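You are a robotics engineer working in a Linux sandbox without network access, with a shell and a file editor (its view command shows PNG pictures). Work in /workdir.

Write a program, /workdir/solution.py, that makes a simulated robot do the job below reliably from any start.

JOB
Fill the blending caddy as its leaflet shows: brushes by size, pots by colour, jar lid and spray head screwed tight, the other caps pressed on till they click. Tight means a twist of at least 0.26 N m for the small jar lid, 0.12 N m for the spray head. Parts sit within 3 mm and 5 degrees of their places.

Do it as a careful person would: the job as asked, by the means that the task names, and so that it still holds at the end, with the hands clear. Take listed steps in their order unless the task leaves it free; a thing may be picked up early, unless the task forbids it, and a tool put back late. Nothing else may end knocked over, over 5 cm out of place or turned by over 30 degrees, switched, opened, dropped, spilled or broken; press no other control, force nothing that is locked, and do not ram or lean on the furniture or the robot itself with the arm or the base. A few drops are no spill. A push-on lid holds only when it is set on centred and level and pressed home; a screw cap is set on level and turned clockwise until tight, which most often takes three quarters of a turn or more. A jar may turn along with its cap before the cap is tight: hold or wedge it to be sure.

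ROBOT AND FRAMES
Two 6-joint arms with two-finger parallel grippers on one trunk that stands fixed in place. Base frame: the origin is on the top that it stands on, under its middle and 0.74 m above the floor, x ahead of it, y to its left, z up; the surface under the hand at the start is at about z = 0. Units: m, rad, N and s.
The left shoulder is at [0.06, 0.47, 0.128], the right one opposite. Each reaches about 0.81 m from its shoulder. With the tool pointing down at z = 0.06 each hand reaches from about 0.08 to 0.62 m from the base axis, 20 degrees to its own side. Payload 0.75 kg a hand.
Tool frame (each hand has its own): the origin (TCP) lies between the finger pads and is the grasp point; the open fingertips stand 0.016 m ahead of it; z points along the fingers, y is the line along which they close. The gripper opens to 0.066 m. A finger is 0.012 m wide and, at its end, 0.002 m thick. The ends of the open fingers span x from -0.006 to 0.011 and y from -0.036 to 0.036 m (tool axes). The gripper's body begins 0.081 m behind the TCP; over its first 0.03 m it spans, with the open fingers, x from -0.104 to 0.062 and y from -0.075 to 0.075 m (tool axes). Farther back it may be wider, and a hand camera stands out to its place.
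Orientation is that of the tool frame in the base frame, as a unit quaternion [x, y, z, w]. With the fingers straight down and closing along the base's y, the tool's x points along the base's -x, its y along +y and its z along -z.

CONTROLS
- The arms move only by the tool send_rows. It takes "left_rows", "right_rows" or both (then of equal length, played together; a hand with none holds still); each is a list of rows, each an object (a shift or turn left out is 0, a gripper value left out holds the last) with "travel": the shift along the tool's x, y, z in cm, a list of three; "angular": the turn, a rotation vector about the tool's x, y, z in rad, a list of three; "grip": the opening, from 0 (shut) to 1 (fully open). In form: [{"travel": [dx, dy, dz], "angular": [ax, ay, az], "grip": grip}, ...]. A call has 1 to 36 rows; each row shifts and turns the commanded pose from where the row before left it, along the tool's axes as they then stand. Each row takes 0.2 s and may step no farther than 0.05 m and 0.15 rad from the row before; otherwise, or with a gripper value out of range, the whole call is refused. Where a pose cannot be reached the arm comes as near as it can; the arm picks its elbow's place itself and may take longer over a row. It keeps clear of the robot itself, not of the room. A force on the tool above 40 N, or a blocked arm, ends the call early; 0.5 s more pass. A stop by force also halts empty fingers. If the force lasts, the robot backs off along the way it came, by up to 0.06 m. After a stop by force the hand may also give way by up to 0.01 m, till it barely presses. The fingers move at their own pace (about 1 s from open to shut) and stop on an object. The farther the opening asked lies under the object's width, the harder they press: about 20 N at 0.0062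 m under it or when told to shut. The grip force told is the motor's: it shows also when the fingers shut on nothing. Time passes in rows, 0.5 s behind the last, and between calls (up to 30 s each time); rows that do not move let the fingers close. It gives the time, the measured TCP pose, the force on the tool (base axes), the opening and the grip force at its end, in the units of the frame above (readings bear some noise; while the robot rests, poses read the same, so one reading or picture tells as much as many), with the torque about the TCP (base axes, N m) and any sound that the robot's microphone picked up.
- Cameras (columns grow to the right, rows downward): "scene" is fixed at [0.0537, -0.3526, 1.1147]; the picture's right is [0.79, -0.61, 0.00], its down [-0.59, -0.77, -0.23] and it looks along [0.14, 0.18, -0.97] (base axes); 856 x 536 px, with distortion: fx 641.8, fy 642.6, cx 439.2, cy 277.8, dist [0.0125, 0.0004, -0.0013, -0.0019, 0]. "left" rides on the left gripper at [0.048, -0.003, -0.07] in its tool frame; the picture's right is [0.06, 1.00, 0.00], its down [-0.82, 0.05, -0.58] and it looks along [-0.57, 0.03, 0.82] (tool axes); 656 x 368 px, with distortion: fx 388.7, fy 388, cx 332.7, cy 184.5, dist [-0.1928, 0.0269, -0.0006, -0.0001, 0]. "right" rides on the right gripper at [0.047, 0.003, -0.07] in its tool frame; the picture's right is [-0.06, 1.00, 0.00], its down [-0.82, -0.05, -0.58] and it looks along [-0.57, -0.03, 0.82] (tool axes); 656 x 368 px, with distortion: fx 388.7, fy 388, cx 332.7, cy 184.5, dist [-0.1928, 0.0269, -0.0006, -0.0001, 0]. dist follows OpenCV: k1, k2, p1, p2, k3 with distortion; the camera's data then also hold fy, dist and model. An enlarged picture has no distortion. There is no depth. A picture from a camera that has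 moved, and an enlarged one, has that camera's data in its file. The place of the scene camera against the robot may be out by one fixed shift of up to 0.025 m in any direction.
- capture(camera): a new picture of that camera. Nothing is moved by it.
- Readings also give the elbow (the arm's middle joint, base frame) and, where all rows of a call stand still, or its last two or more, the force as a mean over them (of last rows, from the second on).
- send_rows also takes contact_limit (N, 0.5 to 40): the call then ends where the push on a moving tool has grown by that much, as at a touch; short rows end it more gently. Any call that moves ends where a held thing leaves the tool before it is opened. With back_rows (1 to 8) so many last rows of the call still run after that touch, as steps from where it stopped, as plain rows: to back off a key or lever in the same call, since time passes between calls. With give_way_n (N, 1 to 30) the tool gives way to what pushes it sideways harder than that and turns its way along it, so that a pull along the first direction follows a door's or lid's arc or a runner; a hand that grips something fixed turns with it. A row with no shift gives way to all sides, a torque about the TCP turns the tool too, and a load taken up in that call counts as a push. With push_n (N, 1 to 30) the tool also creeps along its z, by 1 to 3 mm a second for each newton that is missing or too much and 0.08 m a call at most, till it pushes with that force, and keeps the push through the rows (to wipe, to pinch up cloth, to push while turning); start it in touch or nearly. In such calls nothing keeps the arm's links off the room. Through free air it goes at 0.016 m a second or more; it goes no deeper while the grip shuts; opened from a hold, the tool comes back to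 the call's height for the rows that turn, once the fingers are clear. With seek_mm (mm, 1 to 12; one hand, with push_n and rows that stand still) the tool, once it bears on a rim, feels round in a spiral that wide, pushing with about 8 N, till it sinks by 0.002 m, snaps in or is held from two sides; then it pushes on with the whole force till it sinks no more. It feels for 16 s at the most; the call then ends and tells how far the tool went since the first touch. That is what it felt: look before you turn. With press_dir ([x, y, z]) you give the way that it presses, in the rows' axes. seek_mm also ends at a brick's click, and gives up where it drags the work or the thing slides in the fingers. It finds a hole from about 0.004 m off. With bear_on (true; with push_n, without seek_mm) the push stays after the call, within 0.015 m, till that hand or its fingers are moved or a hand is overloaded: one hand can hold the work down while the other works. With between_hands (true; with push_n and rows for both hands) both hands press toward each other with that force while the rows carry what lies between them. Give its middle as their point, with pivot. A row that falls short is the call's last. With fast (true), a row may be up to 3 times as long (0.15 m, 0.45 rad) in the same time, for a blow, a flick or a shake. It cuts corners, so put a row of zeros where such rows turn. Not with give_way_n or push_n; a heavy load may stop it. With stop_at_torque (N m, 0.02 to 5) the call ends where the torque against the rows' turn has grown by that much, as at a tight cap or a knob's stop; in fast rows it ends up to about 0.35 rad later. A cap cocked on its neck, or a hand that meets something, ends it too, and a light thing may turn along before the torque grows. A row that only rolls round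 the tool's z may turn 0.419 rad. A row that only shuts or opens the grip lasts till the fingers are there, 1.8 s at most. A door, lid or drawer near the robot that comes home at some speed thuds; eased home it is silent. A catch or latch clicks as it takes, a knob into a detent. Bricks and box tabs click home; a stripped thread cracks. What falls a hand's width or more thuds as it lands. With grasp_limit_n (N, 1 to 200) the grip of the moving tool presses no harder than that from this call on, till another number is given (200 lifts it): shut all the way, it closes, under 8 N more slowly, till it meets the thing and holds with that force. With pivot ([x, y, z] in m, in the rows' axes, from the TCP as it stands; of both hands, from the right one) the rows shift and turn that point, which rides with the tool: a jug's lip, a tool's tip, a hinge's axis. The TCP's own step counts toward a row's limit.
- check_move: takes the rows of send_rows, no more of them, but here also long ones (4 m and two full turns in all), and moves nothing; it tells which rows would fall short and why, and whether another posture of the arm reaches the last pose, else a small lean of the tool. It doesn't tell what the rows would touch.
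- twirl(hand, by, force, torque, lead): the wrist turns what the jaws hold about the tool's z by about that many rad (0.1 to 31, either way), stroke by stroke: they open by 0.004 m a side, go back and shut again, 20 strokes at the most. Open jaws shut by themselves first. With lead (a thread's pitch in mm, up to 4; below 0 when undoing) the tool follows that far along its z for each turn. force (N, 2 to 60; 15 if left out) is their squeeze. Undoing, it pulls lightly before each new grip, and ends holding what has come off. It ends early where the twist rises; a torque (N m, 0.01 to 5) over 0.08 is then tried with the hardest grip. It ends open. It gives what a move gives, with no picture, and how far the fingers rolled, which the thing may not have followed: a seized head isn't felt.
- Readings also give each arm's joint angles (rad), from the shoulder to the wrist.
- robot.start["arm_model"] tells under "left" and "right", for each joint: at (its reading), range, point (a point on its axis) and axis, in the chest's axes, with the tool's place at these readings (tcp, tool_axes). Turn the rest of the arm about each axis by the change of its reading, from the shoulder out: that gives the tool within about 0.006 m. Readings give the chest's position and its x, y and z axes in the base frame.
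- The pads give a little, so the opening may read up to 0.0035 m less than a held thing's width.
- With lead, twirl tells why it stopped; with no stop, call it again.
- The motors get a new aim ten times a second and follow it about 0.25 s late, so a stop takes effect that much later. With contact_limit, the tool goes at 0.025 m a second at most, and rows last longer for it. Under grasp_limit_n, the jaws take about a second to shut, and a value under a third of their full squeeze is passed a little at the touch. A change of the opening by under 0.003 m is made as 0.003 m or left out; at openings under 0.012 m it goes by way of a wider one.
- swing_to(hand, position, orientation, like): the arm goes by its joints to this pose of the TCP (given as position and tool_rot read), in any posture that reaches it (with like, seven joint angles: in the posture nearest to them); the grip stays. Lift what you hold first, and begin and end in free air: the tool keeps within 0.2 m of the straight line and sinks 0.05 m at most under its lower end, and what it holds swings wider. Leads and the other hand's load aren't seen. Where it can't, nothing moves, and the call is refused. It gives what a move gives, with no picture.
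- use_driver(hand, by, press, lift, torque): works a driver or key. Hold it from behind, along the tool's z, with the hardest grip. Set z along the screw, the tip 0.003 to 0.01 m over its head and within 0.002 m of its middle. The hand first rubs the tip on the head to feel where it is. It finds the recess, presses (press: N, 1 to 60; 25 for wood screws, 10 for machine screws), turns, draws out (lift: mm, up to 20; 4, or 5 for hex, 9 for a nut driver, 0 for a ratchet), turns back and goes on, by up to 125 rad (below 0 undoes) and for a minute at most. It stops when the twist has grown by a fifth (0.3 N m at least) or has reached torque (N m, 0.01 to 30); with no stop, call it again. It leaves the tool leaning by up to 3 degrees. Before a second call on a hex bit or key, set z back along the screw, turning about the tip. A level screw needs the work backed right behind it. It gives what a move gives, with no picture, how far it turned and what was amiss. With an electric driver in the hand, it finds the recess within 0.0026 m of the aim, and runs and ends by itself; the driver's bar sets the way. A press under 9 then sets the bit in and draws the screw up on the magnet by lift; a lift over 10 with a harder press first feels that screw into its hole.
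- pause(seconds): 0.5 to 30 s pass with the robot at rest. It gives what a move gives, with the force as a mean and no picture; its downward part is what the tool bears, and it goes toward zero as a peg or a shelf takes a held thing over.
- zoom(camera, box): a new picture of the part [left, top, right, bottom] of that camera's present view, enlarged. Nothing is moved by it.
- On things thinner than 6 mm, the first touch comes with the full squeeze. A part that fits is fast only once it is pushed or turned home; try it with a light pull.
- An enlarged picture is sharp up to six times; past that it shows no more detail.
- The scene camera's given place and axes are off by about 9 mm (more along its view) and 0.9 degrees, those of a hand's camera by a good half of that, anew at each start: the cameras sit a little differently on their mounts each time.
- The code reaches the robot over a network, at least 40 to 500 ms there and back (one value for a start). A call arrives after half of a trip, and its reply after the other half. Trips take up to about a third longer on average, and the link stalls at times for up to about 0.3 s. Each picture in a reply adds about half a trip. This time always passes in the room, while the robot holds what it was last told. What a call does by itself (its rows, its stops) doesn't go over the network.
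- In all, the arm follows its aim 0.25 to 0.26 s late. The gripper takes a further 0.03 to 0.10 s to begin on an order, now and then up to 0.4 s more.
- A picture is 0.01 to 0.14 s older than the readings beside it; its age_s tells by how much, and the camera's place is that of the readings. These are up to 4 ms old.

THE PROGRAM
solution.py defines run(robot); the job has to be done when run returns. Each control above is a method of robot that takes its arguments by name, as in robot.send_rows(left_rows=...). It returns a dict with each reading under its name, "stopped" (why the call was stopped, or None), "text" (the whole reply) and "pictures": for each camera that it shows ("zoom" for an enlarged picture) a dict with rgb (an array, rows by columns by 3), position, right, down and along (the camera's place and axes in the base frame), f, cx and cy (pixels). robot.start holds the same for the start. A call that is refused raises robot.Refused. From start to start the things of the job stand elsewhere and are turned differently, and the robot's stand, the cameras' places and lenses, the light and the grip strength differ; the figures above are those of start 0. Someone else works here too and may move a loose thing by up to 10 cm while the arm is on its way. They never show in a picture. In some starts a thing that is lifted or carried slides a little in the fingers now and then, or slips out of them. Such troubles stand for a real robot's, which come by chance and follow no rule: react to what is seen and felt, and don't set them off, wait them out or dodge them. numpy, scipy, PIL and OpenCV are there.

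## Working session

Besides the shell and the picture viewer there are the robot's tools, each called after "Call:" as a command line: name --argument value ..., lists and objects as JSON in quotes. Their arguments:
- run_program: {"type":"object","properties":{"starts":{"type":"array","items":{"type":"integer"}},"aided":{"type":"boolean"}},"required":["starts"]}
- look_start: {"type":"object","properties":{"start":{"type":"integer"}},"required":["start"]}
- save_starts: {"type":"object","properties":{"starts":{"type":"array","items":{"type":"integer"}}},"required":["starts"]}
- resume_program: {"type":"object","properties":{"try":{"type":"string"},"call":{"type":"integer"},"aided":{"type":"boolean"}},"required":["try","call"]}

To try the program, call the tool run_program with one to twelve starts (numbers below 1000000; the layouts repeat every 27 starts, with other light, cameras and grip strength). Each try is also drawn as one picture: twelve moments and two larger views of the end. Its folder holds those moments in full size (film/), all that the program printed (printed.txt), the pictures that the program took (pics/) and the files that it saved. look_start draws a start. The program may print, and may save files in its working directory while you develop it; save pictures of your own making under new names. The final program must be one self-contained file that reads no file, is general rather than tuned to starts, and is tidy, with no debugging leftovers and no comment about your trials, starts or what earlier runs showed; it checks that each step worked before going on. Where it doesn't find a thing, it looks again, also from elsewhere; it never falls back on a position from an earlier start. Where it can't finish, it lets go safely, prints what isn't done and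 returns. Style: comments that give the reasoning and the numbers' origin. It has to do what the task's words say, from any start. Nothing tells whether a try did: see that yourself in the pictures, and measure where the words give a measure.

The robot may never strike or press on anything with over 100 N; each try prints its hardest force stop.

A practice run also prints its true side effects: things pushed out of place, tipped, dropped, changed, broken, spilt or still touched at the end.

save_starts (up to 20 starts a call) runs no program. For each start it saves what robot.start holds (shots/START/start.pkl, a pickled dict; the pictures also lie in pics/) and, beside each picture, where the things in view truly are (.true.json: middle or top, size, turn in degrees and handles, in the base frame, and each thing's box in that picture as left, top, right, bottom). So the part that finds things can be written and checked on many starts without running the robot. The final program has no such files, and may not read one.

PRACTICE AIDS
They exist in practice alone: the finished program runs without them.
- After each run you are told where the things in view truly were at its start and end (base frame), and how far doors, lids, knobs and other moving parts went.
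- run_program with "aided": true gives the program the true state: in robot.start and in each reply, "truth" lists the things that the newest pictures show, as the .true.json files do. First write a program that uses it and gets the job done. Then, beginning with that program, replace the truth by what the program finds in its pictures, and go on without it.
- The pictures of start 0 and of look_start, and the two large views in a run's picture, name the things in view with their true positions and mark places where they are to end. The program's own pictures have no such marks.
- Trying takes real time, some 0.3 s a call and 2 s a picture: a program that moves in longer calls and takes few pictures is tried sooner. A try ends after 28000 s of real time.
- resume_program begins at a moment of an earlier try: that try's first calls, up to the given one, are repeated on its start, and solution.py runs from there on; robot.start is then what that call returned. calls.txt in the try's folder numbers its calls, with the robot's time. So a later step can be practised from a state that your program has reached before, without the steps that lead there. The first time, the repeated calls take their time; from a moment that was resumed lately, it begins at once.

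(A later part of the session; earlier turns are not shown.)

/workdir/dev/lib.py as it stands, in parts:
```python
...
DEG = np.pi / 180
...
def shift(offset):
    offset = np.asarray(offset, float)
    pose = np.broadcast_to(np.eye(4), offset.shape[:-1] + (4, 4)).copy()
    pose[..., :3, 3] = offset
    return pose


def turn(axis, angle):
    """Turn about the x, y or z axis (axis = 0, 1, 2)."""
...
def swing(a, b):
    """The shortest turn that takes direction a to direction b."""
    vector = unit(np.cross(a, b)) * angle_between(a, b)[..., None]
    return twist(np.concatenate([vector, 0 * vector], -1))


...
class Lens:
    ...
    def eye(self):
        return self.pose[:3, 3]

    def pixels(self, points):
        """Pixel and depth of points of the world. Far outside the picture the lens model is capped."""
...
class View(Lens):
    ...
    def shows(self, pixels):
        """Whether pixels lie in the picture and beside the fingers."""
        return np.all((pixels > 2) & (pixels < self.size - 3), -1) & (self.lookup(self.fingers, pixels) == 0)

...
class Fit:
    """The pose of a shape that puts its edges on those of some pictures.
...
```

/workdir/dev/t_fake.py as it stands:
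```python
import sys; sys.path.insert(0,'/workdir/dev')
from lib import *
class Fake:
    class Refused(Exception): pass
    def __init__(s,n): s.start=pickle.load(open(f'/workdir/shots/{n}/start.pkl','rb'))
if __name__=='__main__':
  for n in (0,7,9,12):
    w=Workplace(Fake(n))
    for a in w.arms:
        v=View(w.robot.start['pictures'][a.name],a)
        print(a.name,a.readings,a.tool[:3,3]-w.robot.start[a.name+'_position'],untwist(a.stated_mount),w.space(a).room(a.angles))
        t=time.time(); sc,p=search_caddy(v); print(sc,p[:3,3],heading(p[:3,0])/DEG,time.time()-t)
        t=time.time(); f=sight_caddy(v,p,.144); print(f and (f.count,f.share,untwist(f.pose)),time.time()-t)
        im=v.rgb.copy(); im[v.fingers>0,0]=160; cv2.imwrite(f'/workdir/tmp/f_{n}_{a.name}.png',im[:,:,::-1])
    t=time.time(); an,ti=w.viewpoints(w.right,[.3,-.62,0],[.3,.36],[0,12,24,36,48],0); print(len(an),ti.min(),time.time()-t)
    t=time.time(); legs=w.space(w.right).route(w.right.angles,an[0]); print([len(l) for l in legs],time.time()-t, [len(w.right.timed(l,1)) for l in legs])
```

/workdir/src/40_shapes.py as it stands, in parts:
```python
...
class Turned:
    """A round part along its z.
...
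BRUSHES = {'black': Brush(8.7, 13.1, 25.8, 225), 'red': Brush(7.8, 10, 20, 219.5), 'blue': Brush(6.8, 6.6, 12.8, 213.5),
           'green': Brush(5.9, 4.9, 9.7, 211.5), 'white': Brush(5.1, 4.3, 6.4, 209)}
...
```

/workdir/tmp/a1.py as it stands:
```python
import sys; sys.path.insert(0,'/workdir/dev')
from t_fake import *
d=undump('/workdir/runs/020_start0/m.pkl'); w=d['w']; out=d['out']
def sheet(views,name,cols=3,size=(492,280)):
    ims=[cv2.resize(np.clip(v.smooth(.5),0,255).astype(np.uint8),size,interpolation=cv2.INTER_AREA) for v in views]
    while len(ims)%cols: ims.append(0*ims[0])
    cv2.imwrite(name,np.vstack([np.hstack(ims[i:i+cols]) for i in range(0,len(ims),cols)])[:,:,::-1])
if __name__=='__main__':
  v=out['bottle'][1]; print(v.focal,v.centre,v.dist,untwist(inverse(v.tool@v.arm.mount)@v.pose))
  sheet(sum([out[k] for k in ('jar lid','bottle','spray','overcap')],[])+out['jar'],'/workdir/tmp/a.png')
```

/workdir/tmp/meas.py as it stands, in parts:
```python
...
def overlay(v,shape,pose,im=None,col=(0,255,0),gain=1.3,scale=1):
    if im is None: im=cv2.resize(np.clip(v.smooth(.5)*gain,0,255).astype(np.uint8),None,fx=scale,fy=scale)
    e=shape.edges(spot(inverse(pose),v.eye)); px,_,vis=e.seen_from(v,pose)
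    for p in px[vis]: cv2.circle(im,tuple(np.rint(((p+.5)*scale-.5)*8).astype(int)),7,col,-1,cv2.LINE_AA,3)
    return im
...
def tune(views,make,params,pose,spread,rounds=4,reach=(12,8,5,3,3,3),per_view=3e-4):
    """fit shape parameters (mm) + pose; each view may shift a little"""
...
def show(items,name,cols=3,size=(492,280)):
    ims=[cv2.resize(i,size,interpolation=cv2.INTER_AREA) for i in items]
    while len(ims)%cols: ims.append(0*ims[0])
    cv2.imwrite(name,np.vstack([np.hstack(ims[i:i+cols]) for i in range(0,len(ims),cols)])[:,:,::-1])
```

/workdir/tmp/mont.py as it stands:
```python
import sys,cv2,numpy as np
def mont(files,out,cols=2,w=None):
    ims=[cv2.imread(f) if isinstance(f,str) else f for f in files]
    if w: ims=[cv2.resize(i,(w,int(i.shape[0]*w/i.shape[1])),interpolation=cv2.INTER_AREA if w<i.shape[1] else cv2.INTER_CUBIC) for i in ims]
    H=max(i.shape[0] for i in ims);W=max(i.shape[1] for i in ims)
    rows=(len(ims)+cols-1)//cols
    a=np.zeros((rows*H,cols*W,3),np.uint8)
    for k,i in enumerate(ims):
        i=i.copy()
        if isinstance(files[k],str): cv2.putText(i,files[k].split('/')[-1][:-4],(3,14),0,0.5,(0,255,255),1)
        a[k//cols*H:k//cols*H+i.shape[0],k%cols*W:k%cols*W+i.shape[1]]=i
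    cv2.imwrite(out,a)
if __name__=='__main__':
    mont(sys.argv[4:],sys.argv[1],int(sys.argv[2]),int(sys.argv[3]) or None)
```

Call:
resume_program --try "018_start0" --call 102

```text
start 0: the program ran to its end; ended at 406 s after 96 calls; force stops 0; side effects: none; picture: runs/024_start0/film.png
truly, at the start (base frame, m): blending caddy middle [0.295, -0.17, 0.045], turned -90.0 degrees; white paint pot middle [0.265, 0.032, 0.022], turned -83.0 degrees; teal paint pot middle [0.208, 0.104, 0.022], turned -146.0 degrees; blue paint pot middle [0.17, 0.043, 0.022], turned -89.0 degrees; purple paint pot middle [0.282, 0.102, 0.022], turned -91.0 degrees; small mist bottle middle [0.459, 0.052, 0.037], turned -173.0 degrees; small retarder jar middle [0.407, 0.203, 0.031], turned -96.0 degrees; rinse cup middle [0.477, -0.259, 0.033], turned -83.0 degrees; brush bridge middle [0.345, -0.355, 0.005], turned 0.0 degrees; white blending brush middle [0.343, -0.514, 0.018], turned 88.0 degrees; green blending brush middle [0.348, -0.411, 0.019], turned 88.0 degrees; blue blending brush middle [0.341, -0.621, 0.02], turned 88.0 degrees; red blending brush middle [0.351, -0.465, 0.021], turned 88.0 degrees; black blending brush middle [0.349, -0.569, 0.021], turned 88.0 degrees; white pot lid middle [0.309, 0.18, 0.006], turned -82.0 degrees; teal pot lid middle [0.357, 0.02, 0.006], turned -90.0 degrees
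truly, at the end (base frame, m): blending caddy middle [0.295, -0.17, 0.045], turned -90.0 degrees; white paint pot middle [0.265, 0.032, 0.022], turned -83.0 degrees; teal paint pot middle [0.208, 0.104, 0.022], turned -146.0 degrees; blue paint pot middle [0.17, 0.043, 0.022], turned -89.0 degrees; purple paint pot middle [0.282, 0.102, 0.022], turned -91.0 degrees; small mist bottle middle [0.459, 0.052, 0.037], turned -173.0 degrees; small retarder jar middle [0.407, 0.203, 0.031], turned -96.0 degrees; rinse cup middle [0.477, -0.259, 0.033], turned -83.0 degrees; brush bridge middle [0.37, -0.169, 0.079], turned -90.0 degrees; white blending brush middle [0.343, -0.514, 0.018], turned 88.0 degrees; green blending brush middle [0.348, -0.412, 0.019], turned 88.0 degrees; blue blending brush middle [0.341, -0.621, 0.02], turned 88.0 degrees; red blending brush middle [0.351, -0.465, 0.021], turned 88.0 degrees; black blending brush middle [0.368, -0.259, 0.124], turned 90.0 degrees; white pot lid middle [0.309, 0.18, 0.006], turned -82.0 degrees; teal pot lid middle [0.357, 0.02, 0.006], turned -90.0 degrees
 [8] caddy : 96/132 moved [ 0.3  0.1 -0.1] turned [-0.  -0.   0.1]
   gate 7: above -1.0 [0.2444 0.4106] [ 8.6  9.4 -0.8]
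   gate 5: above 0.0 [ 0.1493 -0.444 ] [ 9.1 10.4 -0.1]
   gate 3: above 0.8 [0.4588 0.2352] [7.8 7.4 0.1]
   gate 1: above -1.5 [-0.4337 -0.5788] [ 0.3 -0.4 -0.9]
   gate -1.5: above 0.4 [-0.0281 -0.1371] [-6.4 -7.9 -1.1]
   gate -4: above 1.1 [0.2687 0.5671] [1.4 0.2 1.8]
   settle 3 0.4 [0.2 0.9 3.3] []
   settle 1 -0.7 [-0.1 -1.7  1.8] []
   settle -1 0.2 [ 5.3  5.7 -0.6] []
   settle -3 1.6 [1.8 2.4 6. ] []
   settle -5 3.6 [-0.7 -2.4  8.7] []
   rests at 72.0
  [9] caddy : 102/115 moved [-0.1  0.  -0.2] turned [-0.  -0.  -0.1]
  [10] check bridge: 164/182 moved [-0.2  0.8  0.2] turned [0.  0.4 0. ]
   vs seat [-0.3754  0.106  -0.0025 -0.7265  0.1588 -1.1215]
SAVED [c161 p9 sim 347 real 89 wait 82]
fetch black brush right lean -75.0
  [11] pick black brush: 92/99 moved [-2.3 -0.8 -1.2] turned [ 0.3  0.6 -0.2]
   closed 0.0169 [-1.0844  0.38   -0.2702]
  [12] held black brush: 73/87 moved [-1.9  0.3 -1.4] turned [-0.2 -0.2 -0.3]
  [13] caddy : 2/2 moved [ 0.2 -0.4  0. ] turned [ 0.  0. -0.]
   gate 7: above -0.2 [-0.1212  1.1374] [0.6 4.3 1.7]
   gate 5: above -0.0 [-0.4824 -0.3604] [-0.5  0.4  3. ]
   gate 3: above -0.2 [-0.0709  0.0133] [-0.3 -0.7  2. ]
   gate 1: above 0.3 [-0.0528 -0.3283] [0.2 0.2 2.7]
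   gate -1.5: above 0.1 [0.0788 0.5289] [0.5 1.1 2.7]
   gate -4: above 1.1 [0.4985 0.9681] [-1.2  1.2  3.6]
  [14] held black brush: 62/87 moved [-3.4  1.2 -0.7] turned [ 0.6  1.6 -0.3]
  [15] caddy : 0/0 moved [0. 0. 0.] turned [0. 0. 0.]
   gate 7: above -0.0 [-0.1686 -0.3339] [ 0.5 -0.2  2.2]
   gate 5: above -0.2 [-0.412  -0.5368] [ 1.1 -0.1  3. ]
   gate 3: above -0.4 [ 0.8612 -0.0793] [0.3 1.4 2.9]
   gate 1: above -0.4 [ 0.3153 -0.6918] [-3.3 -5.9  1.5]
   gate -1.5: above 0.6 [ 0.4289 -0.5196] [-0.4 -1.3  3. ]
   gate -4: above 0.2 [-0.2815  0.0231] [-0.2  1.   3.4]
   settle 3 -0.1 [-3.7 -6.9  0.9] []
   settle 1 0.5 [-0.3 -2.5  1.6] []
   settle -1 1.1 [-0.7 -0.5  3. ] []
   settle -3 1.6 [-0.2  2.2  2.8] []
   settle -5 0.3 [0.6 1.5 2.8] []
   settle -7 0.7 [-1.2 -2.8  3.2] []
   settle -9 2.3 [-3.4 -6.1  4.6] []
   rests at 4.1
  [16] caddy : 20/20 moved [0.  0.5 0. ] turned [-0.  0. -0.]
  [17] check black brush: 28/28 moved [1.  1.1 0.2] turned [0.7 0.1 0. ]
   vs seat [  -0.8804    0.0489 -179.9725   -0.4807    1.0804   -6.3934]
SAVED [c198 p13 sim 405 real 139 wait 131]
SAVED [c198 p13 sim 405 real 139 wait 131]
```

View /workdir/runs/024_start0/film.png

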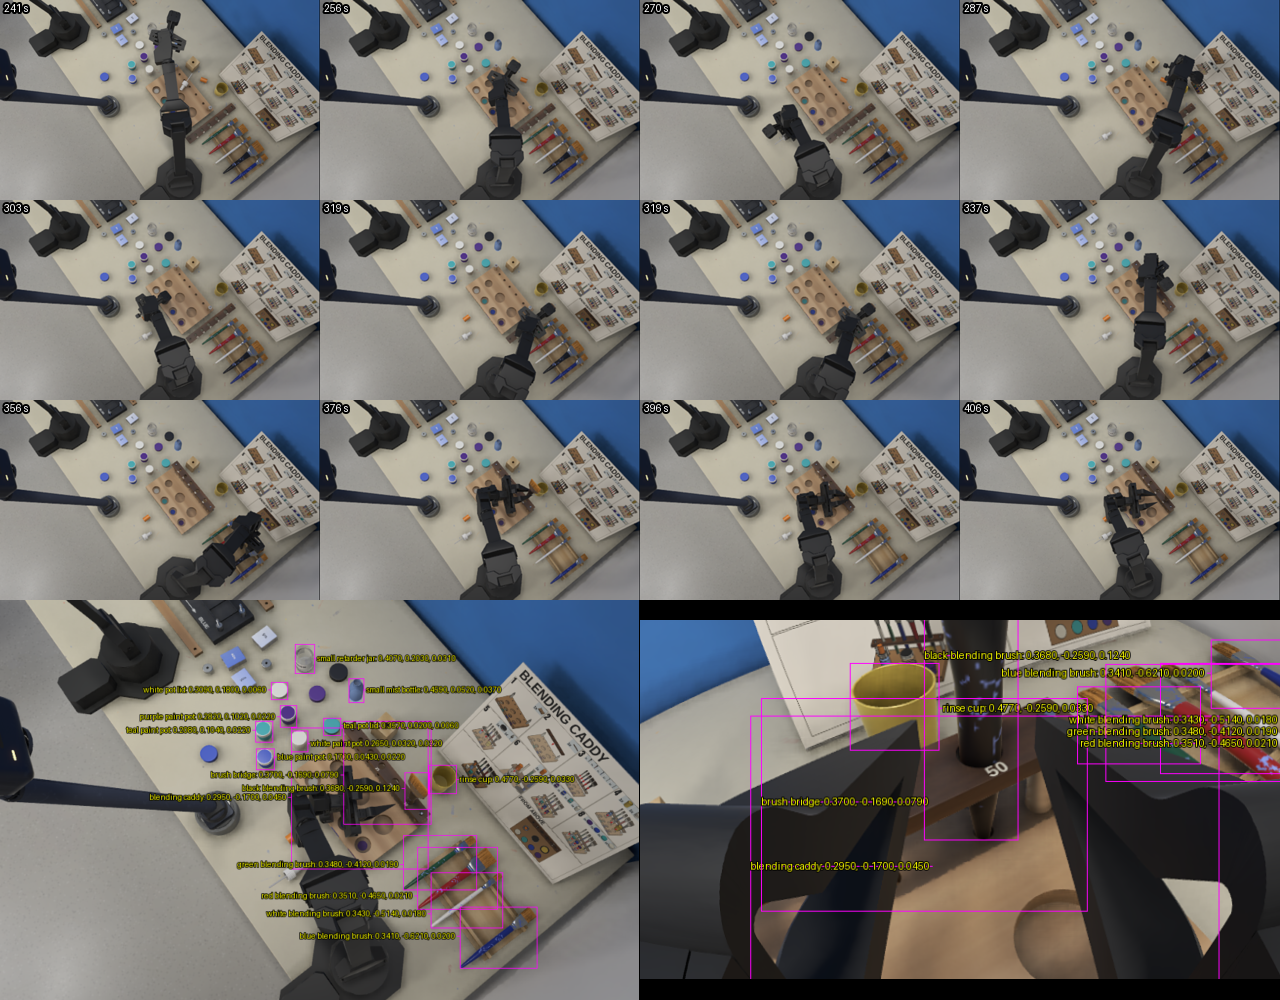

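```bash
cd /workdir && head -32 runs/024_start0/printed.txt && python3 tmp/mont.py tmp/a.png 3 500 $(ls runs/024_start0/log0{00,01,02,03,04,05,06,07,11,12,14,17}*.jpg)
```

```text
relay spray head right [ 0.04   -0.22    0.0178]
  [0] pick spray head: 145/201 moved [ 0.1  0.3 -1.3] turned [-0.1  0.2  0.2]
   closed 0.026 [-0.1632  1.1228 -0.3237]
  [1] held spray head: 116/162 moved [-1.8 -0.8 -0.6] turned [0.  0.6 0.1]
   table 4 -0.2
   table 1.5 0.2
   table -1 0.7
   table -3 0.1
  [2] left spray head: 155/203 moved [0.8 2.6 0.3] turned [-0.   2.1 -1.5]
SAVED [c120 p3 sim 274 real 30 wait 28]
relay overcap right [ 0.094 -0.14   0.011]
  [3] pick overcap: 50/90 moved [ 1.1 -0.1  0.8] turned [-1.3 -0.7 -0. ]
   closed 0.0191 [-0.3858 -0.6487  1.4962]
  [4] held overcap: 51/79 moved [-0.9  1.8  0.9] turned [-0.4  0.8 -0.1]
   table 4 -0.1
   table 1.5 0.6
   table -1 2.9
  [5] left overcap: 20/90 moved [1.1 1.1 0.2] turned [ 0.  -0.9 -6.7]
SAVED [c136 p6 sim 308 real 59 wait 52]
fetch bridge right lean 15.0
  [6] pick bridge: 158/189 moved [ 0.4  0.6 -1.7] turned [-0.   0.2 -0. ]
   closed 0.0334 [ 0.4899 -0.9844  0.7242]
  [7] held bridge: 140/185 moved [ 0.4 -1.   0. ] turned [-0.4  0.2 -0.3]
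  [8] caddy : 96/132 moved [ 0.3  0.1 -0.1] turned [-0.  -0.   0.1]
   gate 7: above -1.0 [0.2444 0.4106] [ 8.6  9.4 -0.8]
   gate 5: above 0.0 [ 0.1493 -0.444 ] [ 9.1 10.4 -0.1]
   gate 3: above 0.8 [0.4588 0.2352] [7.8 7.4 0.1]
   gate 1: above -1.5 [-0.4337 -0.5788] [ 0.3 -0.4 -0.9]
   gate -1.5: above 0.4 [-0.0281 -0.1371] [-6.4 -7.9 -1.1]
   gate -4: above 1.1 [0.2687 0.5671] [1.4 0.2 1.8]
   settle 3 0.4 [0.2 0.9 3.3] []
   settle 1 -0.7 [-0.1 -1.7  1.8] []
```

View /workdir/tmp/a.png

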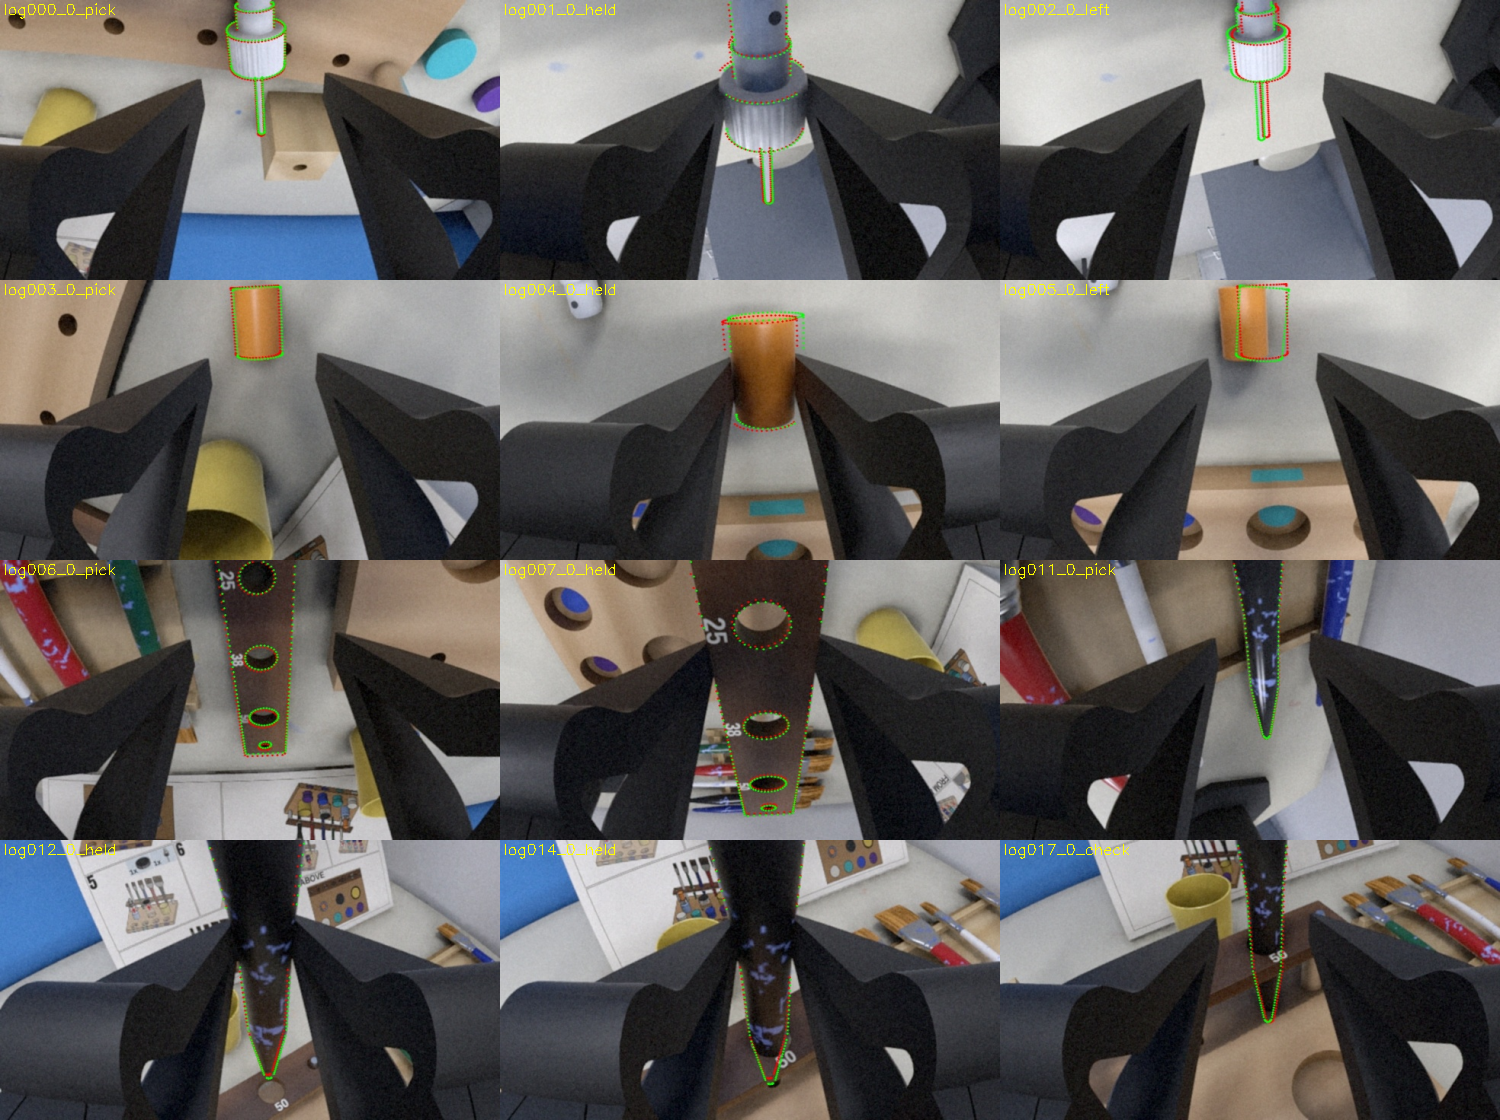

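```bash
cd /workdir && ls runs/024_start0/pics | head -30 && cat tmp/meas.py && python3 - <<'EOF'
import cv2,glob,numpy as np,sys
sys.path.insert(0,'tmp'); from mont import mont
fs=sorted(glob.glob('runs/024_start0/pics/*right*.png'))
print(fs)
def crop(f,x,y,w,h): 
    i=cv2.imread(f)[y:y+h,x:x+w]; i=(np.clip(i/200,0,1)**.7*255).astype(np.uint8); return cv2.resize(i,None,fx=450/w,fy=450/w,interpolation=cv2.INTER_CUBIC)
mont([crop(fs[3],270,0,130,130),crop(fs[4],260,30,180,180),crop(fs[5],250,0,130,130),crop(fs[9],300,140,110,110),crop(fs[10],300,230,110,110),crop(fs[11],300,230,110,110)],'tmp/a.png',3)
EOF
```

```text
132_right.json
132_right.png
140_right.json
140_right.png
149_right.json
149_right.png
152_right.json
152_right.png
159_right.json
159_right.png
167_right.json
167_right.png
169_right.json
169_right.png
177_right.json
177_right.png
194_right.json
194_right.png
198_right.json
198_right.png
205_right.json
205_right.png
215_right.json
215_right.png
234_right.json
234_right.png
from a1 import *
def overlay(v,shape,pose,im=None,col=(0,255,0),gain=1.3,scale=1):
    if im is None: im=cv2.resize(np.clip(v.smooth(.5)*gain,0,255).astype(np.uint8),None,fx=scale,fy=scale)
    e=shape.edges(spot(inverse(pose),v.eye)); px,_,vis=e.seen_from(v,pose)
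    for p in px[vis]: cv2.circle(im,tuple(np.rint(((p+.5)*scale-.5)*8).astype(int)),7,col,-1,cv2.LINE_AA,3)
    return im
def side(v,pose,half=.032,zr=(-.005,.08),step=1e-4):
    """picture redrawn in (signed radius of tangent cylinder, height) coordinates"""
    eye=spot(inverse(pose),v.eye); r=np.arange(-half,half,step); z=np.arange(zr[1],zr[0],-step)
    ang=heading(eye)+np.sign(r)*np.arccos(abs(r)/length(eye[:2]))
    P=np.stack(np.broadcast_arrays(abs(r)*np.cos(ang),abs(r)*np.sin(ang),z[:,None]),-1)
    px=v.pixels(P@pose[:3,:3].T+pose[:3,3])[0]
    im=np.clip(cv2.remap(v.smooth(.7),px.astype(np.float32),None,cv2.INTER_LINEAR)*1.4,0,255).astype(np.uint8)
    return im
def tune(views,make,params,pose,spread,rounds=4,reach=(12,8,5,3,3,3),per_view=3e-4):
    """fit shape parameters (mm) + pose; each view may shift a little"""
    params=np.array(params,float); n=len(params); V=len(views); shifts=np.zeros((V,3))
    for R in reach:
        rows=[]
        shape=make(params)
        for k,v in enumerate(views):
            P=shift(shifts[k])@pose; eye=spot(inverse(P),v.eye)
            e=Edges(shape.pieces(eye)); keep=~shape.hides(e.points,eye); px,ac,vis=e.seen_from(v,P); keep&=vis
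            class S: edges=staticmethod(lambda eye:Edges(shape.pieces(eye)).only(keep))
            f=Fit.__new__(Fit); f.pose=P
            sl,off,st,g=f.search(v,v.smooth(1.0),None,S,R)
            J=np.zeros((len(sl),n))
            for i in range(n):
                p=params.copy(); p[i]+=1e-4; e2=Edges(make(p).pieces(eye))
                if len(e2.points)!=len(e.points): p[i]-=2e-4; e2=Edges(make(p).pieces(eye))
                J[:,i]=np.sum((e2.seen_from(v,P)[0]-px)*ac,1)[keep]/(p[i]-params[i])
            Sv=np.zeros((len(sl),3*V)); Sv[:,3*k:3*k+3]=sl[:,3:]@P[:3,:3].T
            rows.append((np.c_[sl,J,Sv],off,st))
        A,off,st=(np.concatenate(x) for x in zip(*rows))
        prior=np.diag(1/np.r_[np.maximum(spread,1e-6),[1.0]*n,[per_view]*(3*V)]**2); drift=np.r_[np.zeros(6+n),shifts.ravel()]
        x=np.zeros(A.shape[1])
        for width in np.geomspace(R,max(R/4,1),6):
            m=off-(A@x)[:,None]; merit=np.tanh(st/.08)/(1+(m/width)**2)**2; pick=np.arange(len(m)),merit.argmax(1); wt=merit[pick]
            x=np.linalg.solve(A.T@(A*wt[:,None])+prior,A.T@(wt*off[pick])-prior@drift)
        pose=pose@twist(x[:6]); params+=x[6:6+n]; shifts+=x[6+n:].reshape(V,3)
    return params,pose,shifts
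def show(items,name,cols=3,size=(492,280)):
    ims=[cv2.resize(i,size,interpolation=cv2.INTER_AREA) for i in items]
    while len(ims)%cols: ims.append(0*ims[0])
    cv2.imwrite(name,np.vstack([np.hstack(ims[i:i+cols]) for i in range(0,len(ims),cols)])[:,:,::-1])
['runs/024_start0/pics/132_right.png', 'runs/024_start0/pics/140_right.png', 'runs/024_start0/pics/149_right.png', 'runs/024_start0/pics/152_right.png', 'runs/024_start0/pics/159_right.png', 'runs/024_start0/pics/167_right.png', 'runs/024_start0/pics/169_right.png', 'runs/024_start0/pics/177_right.png', 'runs/024_start0/pics/194_right.png', 'runs/024_start0/pics/198_right.png', 'runs/024_start0/pics/205_right.png', 'runs/024_start0/pics/215_right.png', 'runs/024_start0/pics/234_right.png']
```

View /workdir/tmp/a.png

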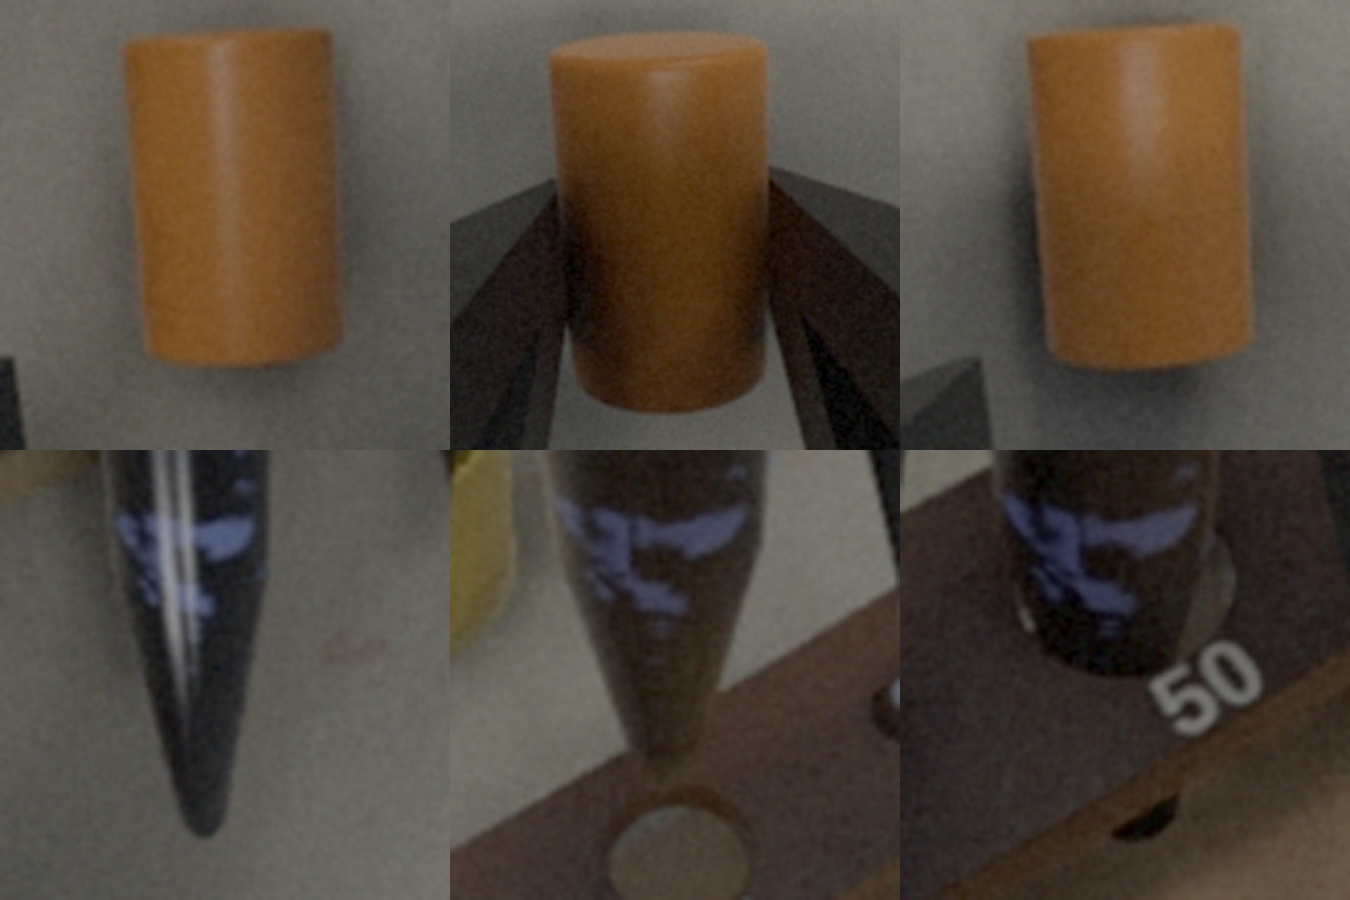

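```bash
cd /workdir && cat tmp/a1.py tmp/m3.py tmp/m4.py; cat runs/024_start0/pics/159_right.json; sed -n 1,12p runs/024_start0/calls.txt | cut -c1-200
```

```text
import sys; sys.path.insert(0,'/workdir/dev')
from t_fake import *
d=undump('/workdir/runs/020_start0/m.pkl'); w=d['w']; out=d['out']
def sheet(views,name,cols=3,size=(492,280)):
    ims=[cv2.resize(np.clip(v.smooth(.5),0,255).astype(np.uint8),size,interpolation=cv2.INTER_AREA) for v in views]
    while len(ims)%cols: ims.append(0*ims[0])
    cv2.imwrite(name,np.vstack([np.hstack(ims[i:i+cols]) for i in range(0,len(ims),cols)])[:,:,::-1])
if __name__=='__main__':
  v=out['bottle'][1]; print(v.focal,v.centre,v.dist,untwist(inverse(v.tool@v.arm.mount)@v.pose))
  sheet(sum([out[k] for k in ('jar lid','bottle','spray','overcap')],[])+out['jar'],'/workdir/tmp/a.png')
from meas import *
th=d['things']; ims=[]; up=[0,0,0,.01,.01,.005]
def job(name,use,make,p0,pose=None,spread=up,**kw):
    vs=[out[name][i] for i in use]
    pose=shift(th[name][0]*[1,1,0]) if pose is None else pose
    pose=Fit(vs,make(p0),pose,np.array(spread),(25,15,10,6)).pose
    p,pose,sh=tune(vs,make,p0,pose,np.array(spread),**kw)
    print(name,p.round(2),pose[:3,3],pose[:3,2],(sh*1e3).round(1).tolist())
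    ims.extend(overlay(v,make(p),shift(s)@pose) for v,s in zip(vs,sh))
    return [shift(s)@pose for s in sh]
job('jar lid',[0,1],lambda p:Turned([(p[0],0),(p[0],p[1]-.5)],[(p[0],0),(p[2],p[1])]),[23.5,13,23])
job('teal lid',[0,1],lambda p:Turned([(p[0],0),(p[0],p[1]-.5)],[(p[0],0),(p[2],p[1])]),[21.5,12,21])
job('teal pot',[0,1],lambda p:Turned([(p[0],0),(p[0],p[1])],[(p[0],0),(p[0],p[1]),(p[2],p[1]),(p[0],p[3]),(p[0],p[4])]),[19,44,17.7,11,33])
job('white pot',[0,1,2],lambda p:Turned([(p[0],0),(p[0],p[1])],[(p[0],0),(p[0],p[1])]),[19,44])
job('cup',[0,1,2],lambda p:Turned([(p[0],0),(p[1],p[2])],[(p[0],0),(p[1],p[2]),(p[3],p[2])]),[24,28,66,26.7])
job('bottle',[0,1,2],lambda p:Turned([(p[0],0),(p[0],p[1]),(p[2],p[3]),(p[2],p[4])],[(p[0],0),(p[2],p[4])]),[18,48.5,10.1,58,72])
ims.clear()
v=out['spray'][0]; a,b=v.on_level(np.array([[252,140],[130,117]])/.75,.036); b[2]-=.004
P=shift([ 0.3674,-0.1266,0.0428])@swing(Z,np.array([-0.9293,-0.2892,-0.2298]))
mk=lambda p:Turned([(p[0],p[1]),(p[0],0),(p[2],0),(p[2],p[3]),(p[4],p[3]),(p[4],p[5]),(p[6],p[5]),(p[6],p[7])],[(p[0],p[1]),(p[2],0),(p[2],p[3]),(p[4],p[5]),(p[6]-.5,p[7]),(p[8],0)],1.5)
Ps=job('spray',[0,1,2],mk,[1.7,-48,13.7,19.7,8.6,30,7.5,46,10.5],P,[.2,.2,0,.005,.005,.005])
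# bridge
T={t['name']:t for t in d['truth']}
for t in d['truth']: print(t['name'],t['size'],t['foot_top_z'],t['tilt'])
class B:
    def __init__(s,p): s.p=np.array(p)*MM
    def hides(s,pts,eye): return np.zeros(len(pts),bool)
    def pieces(s,eye):
        p=s.p; c=np.array([[-p[0],-p[1],.01],[p[0],-p[1],.01],[p[0],p[1],.01],[-p[0],p[1],.01]])
        return [straight_edge(a,b) for a,b in zip(c,np.roll(c,1,0))]+[ring_edge([p[2+2*i],0,.01],p[3+2*i],0,1.5e-3) for i in range(7)]
    def edges(s,eye): return Edges(s.pieces(eye))
job('brush bridge',[0,1,2],B,[142,17,-129,5,-95,6.5,-57,7.4,-15,8.4,34,9.3,90,10.3,129,5],shift([.344,-.353,0]),[0,0,.05,.005,.005,.003],per_view=1e-4)
show(ims,'/workdir/tmp/a.png')
from meas import *
T={t['name']:t for t in d['truth']}
ims=[]
for c,p0 in {'black': (8.7, 12.8, 26, 225), 'red': (7.9, 10, 19.8, 219.5), 'blue': (7, 6.7, 13, 213.5),'green': (6, 5.1, 9.5, 211), 'white': (5.1, 4.3, 6.3, 208.5)}.items():
    t=T[c+' blending brush']; L=t['size'][2]; yaw=(t['yaw']-90)*DEG; tilt=(t['tilt']-90)*DEG
    P=shift(np.array(t['centre'])+[-.0002,.0022,-.0015])@turn(2,yaw)@turn(1,-tilt)@shift([-L/2-.002,0,0])@turn(1,np.pi/2)@turn(2,np.pi/2)
    vs=out[c+' blending brush']+(out['side'][:2] if c in('green','red') else out['side'][2:] if c in ('blue','black') else [])
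    sp=np.array([.03,.03,.05,.003,.003,.003])
    P=Fit(vs,BRUSHES[c],P,sp,(15,10,6)).pose
    p,P,sh=tune(vs,lambda p:Brush(*p),p0,P,sp,reach=(6,4,3,3))
    print(c,p.round(2),P[:3,3],P[:3,2],P[:3,0],(sh*1e3).round(1).tolist())
    if c in('green','black'): ims+=[overlay(v,Brush(*p),shift(s)@P) for v,s in zip(vs,sh)]
show(ims,'/workdir/tmp/a.png',4,(380,216))
{"position": [0.0838, -0.1407, 0.1307], "right": [-0.0117, 0.9999, -0.0104], "down": [0.892, 0.0152, 0.4518], "along": [0.4519, -0.004, -0.8921], "f": 388.7, "cx": 332.7, "cy": 184.5, "fy": 388.0, "dist": [-0.1928, 0.0269, -0.0006, -0.0001, 0], "model": "radial", "age_s": 0.03}1 1.0 s swing_to
2 3.2 s send_rows
3 4.6 s swing_to
4 8.0 s send_rows
5 8.5 s capture
6 12.4 s send_rows
7 12.9 s capture
8 16.3 s send_rows
9 16.8 s capture
10 19.5 s send_rows
11 20.0 s capture
12 23.1 s send_rows
```

```bash
cd /workdir && cat > tmp/m5.py <<'EOF'
from meas import *
ims=[]
mk=lambda p:Turned([(p[0],0),(p[1],p[2])],[(p[0],0),(p[1],p[2])],20,np.eye(4)[None],1.0)
P=shift([0.4428, -0.15, 0.0105]) @ swing(Z, np.array([0.5058, -0.8625, -.04]))
vs=out['overcap']; sp=np.array([.1,.1,0,.005,.005,.003])
P=Fit(vs,mk([11,9.5,31.6]),P,sp,(25,15,10,6)).pose
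p,P,sh=tune(vs,mk,[11,9.5,31.6],P,sp,reach=(12,8,5,3,3)); print(p,P[:3,3],P[:3,2],sh*1e3)
ims+=[overlay(v,mk(p),shift(s)@P) for v,s in zip(vs,sh)]
T={t['name']:t for t in d['truth']}
for c in ('black','white','green'):
    t=T[c+' blending brush']; L=t['size'][2]; yaw=(t['yaw']-90)*DEG; tilt=(t['tilt']-90)*DEG
    P=shift(np.array(t['centre'])+[-.0002,.0022,-.0015])@turn(2,yaw)@turn(1,-tilt)@shift([-L/2-.002,0,0])@turn(1,np.pi/2)@turn(2,np.pi/2)
    vs=out[c+' blending brush']; P=Fit(vs,BRUSHES[c],P,np.array([.03,.03,.05,.003,.003,.003]),(15,10,6,3,2)).pose
    for v in vs[:1]+vs[1:]:
        px=v.pixels(P[:3,3])[0]
        if v.shows(px):
            im=overlay(v,BRUSHES[c],P,scale=5); x,y=(px*5).astype(int); im=np.pad(im,((300,300),(400,400),(0,0)))[y+300-140:y+300+140,x+400-246:x+400+246]; ims.append(im); print(c,v.focal/v.pixels(P[:3,3])[1]/1000)
show(ims,'/workdir/tmp/a.png',3)
EOF
cd tmp && python3 m5.py
```

```text
[10.9331 10.7979 32.6422] [ 0.443  -0.1495  0.0089] [ 0.5057 -0.8624  0.0228] [[-0.0006 -0.7415 -0.0325]
 [ 0.0382 -0.0631  0.3905]
 [-0.0376  0.8046 -0.358 ]]
black [4.7035 4.7035]
white [4.6843 4.6843]
green [4.619 4.619]
```

View /workdir/tmp/a.png

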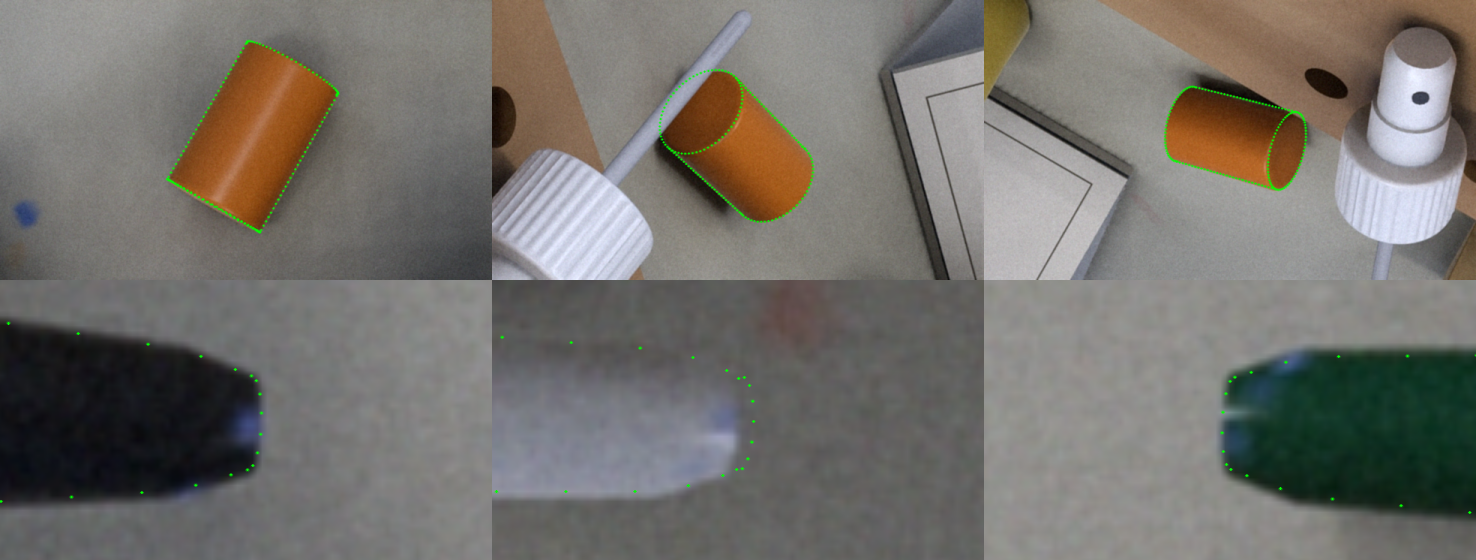

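```bash
cd /workdir && python3 - <<'EOF'
import cv2,glob,numpy as np,sys,json
sys.path.insert(0,'tmp'); from mont import mont
def crop(f,x,y,w,h): 
    i=cv2.imread(f)[y:y+h,x:x+w]; return cv2.resize(i,None,fx=450/w,fy=450/w,interpolation=cv2.INTER_CUBIC)
r='runs/024_start0/'
mont([crop(r+'log003_0_pick.jpg',270,0,130,130),crop(r+'log004_0_held.jpg',260,30,180,180),crop(r+'log005_0_left.jpg',270,0,130,130)],'tmp/a.png',3)
print(open(r+'pics/152_right.json').read())
EOF
```

```text
{"position": [0.4426, -0.1476, 0.1492], "right": [0.861, 0.5087, -0.0009], "down": [0.4522, -0.7646, 0.4593], "along": [0.2329, -0.3959, -0.8883], "f": 388.7, "cx": 332.7, "cy": 184.5, "fy": 388.0, "dist": [-0.1928, 0.0269, -0.0006, -0.0001, 0], "model": "radial", "age_s": 0.03}
```

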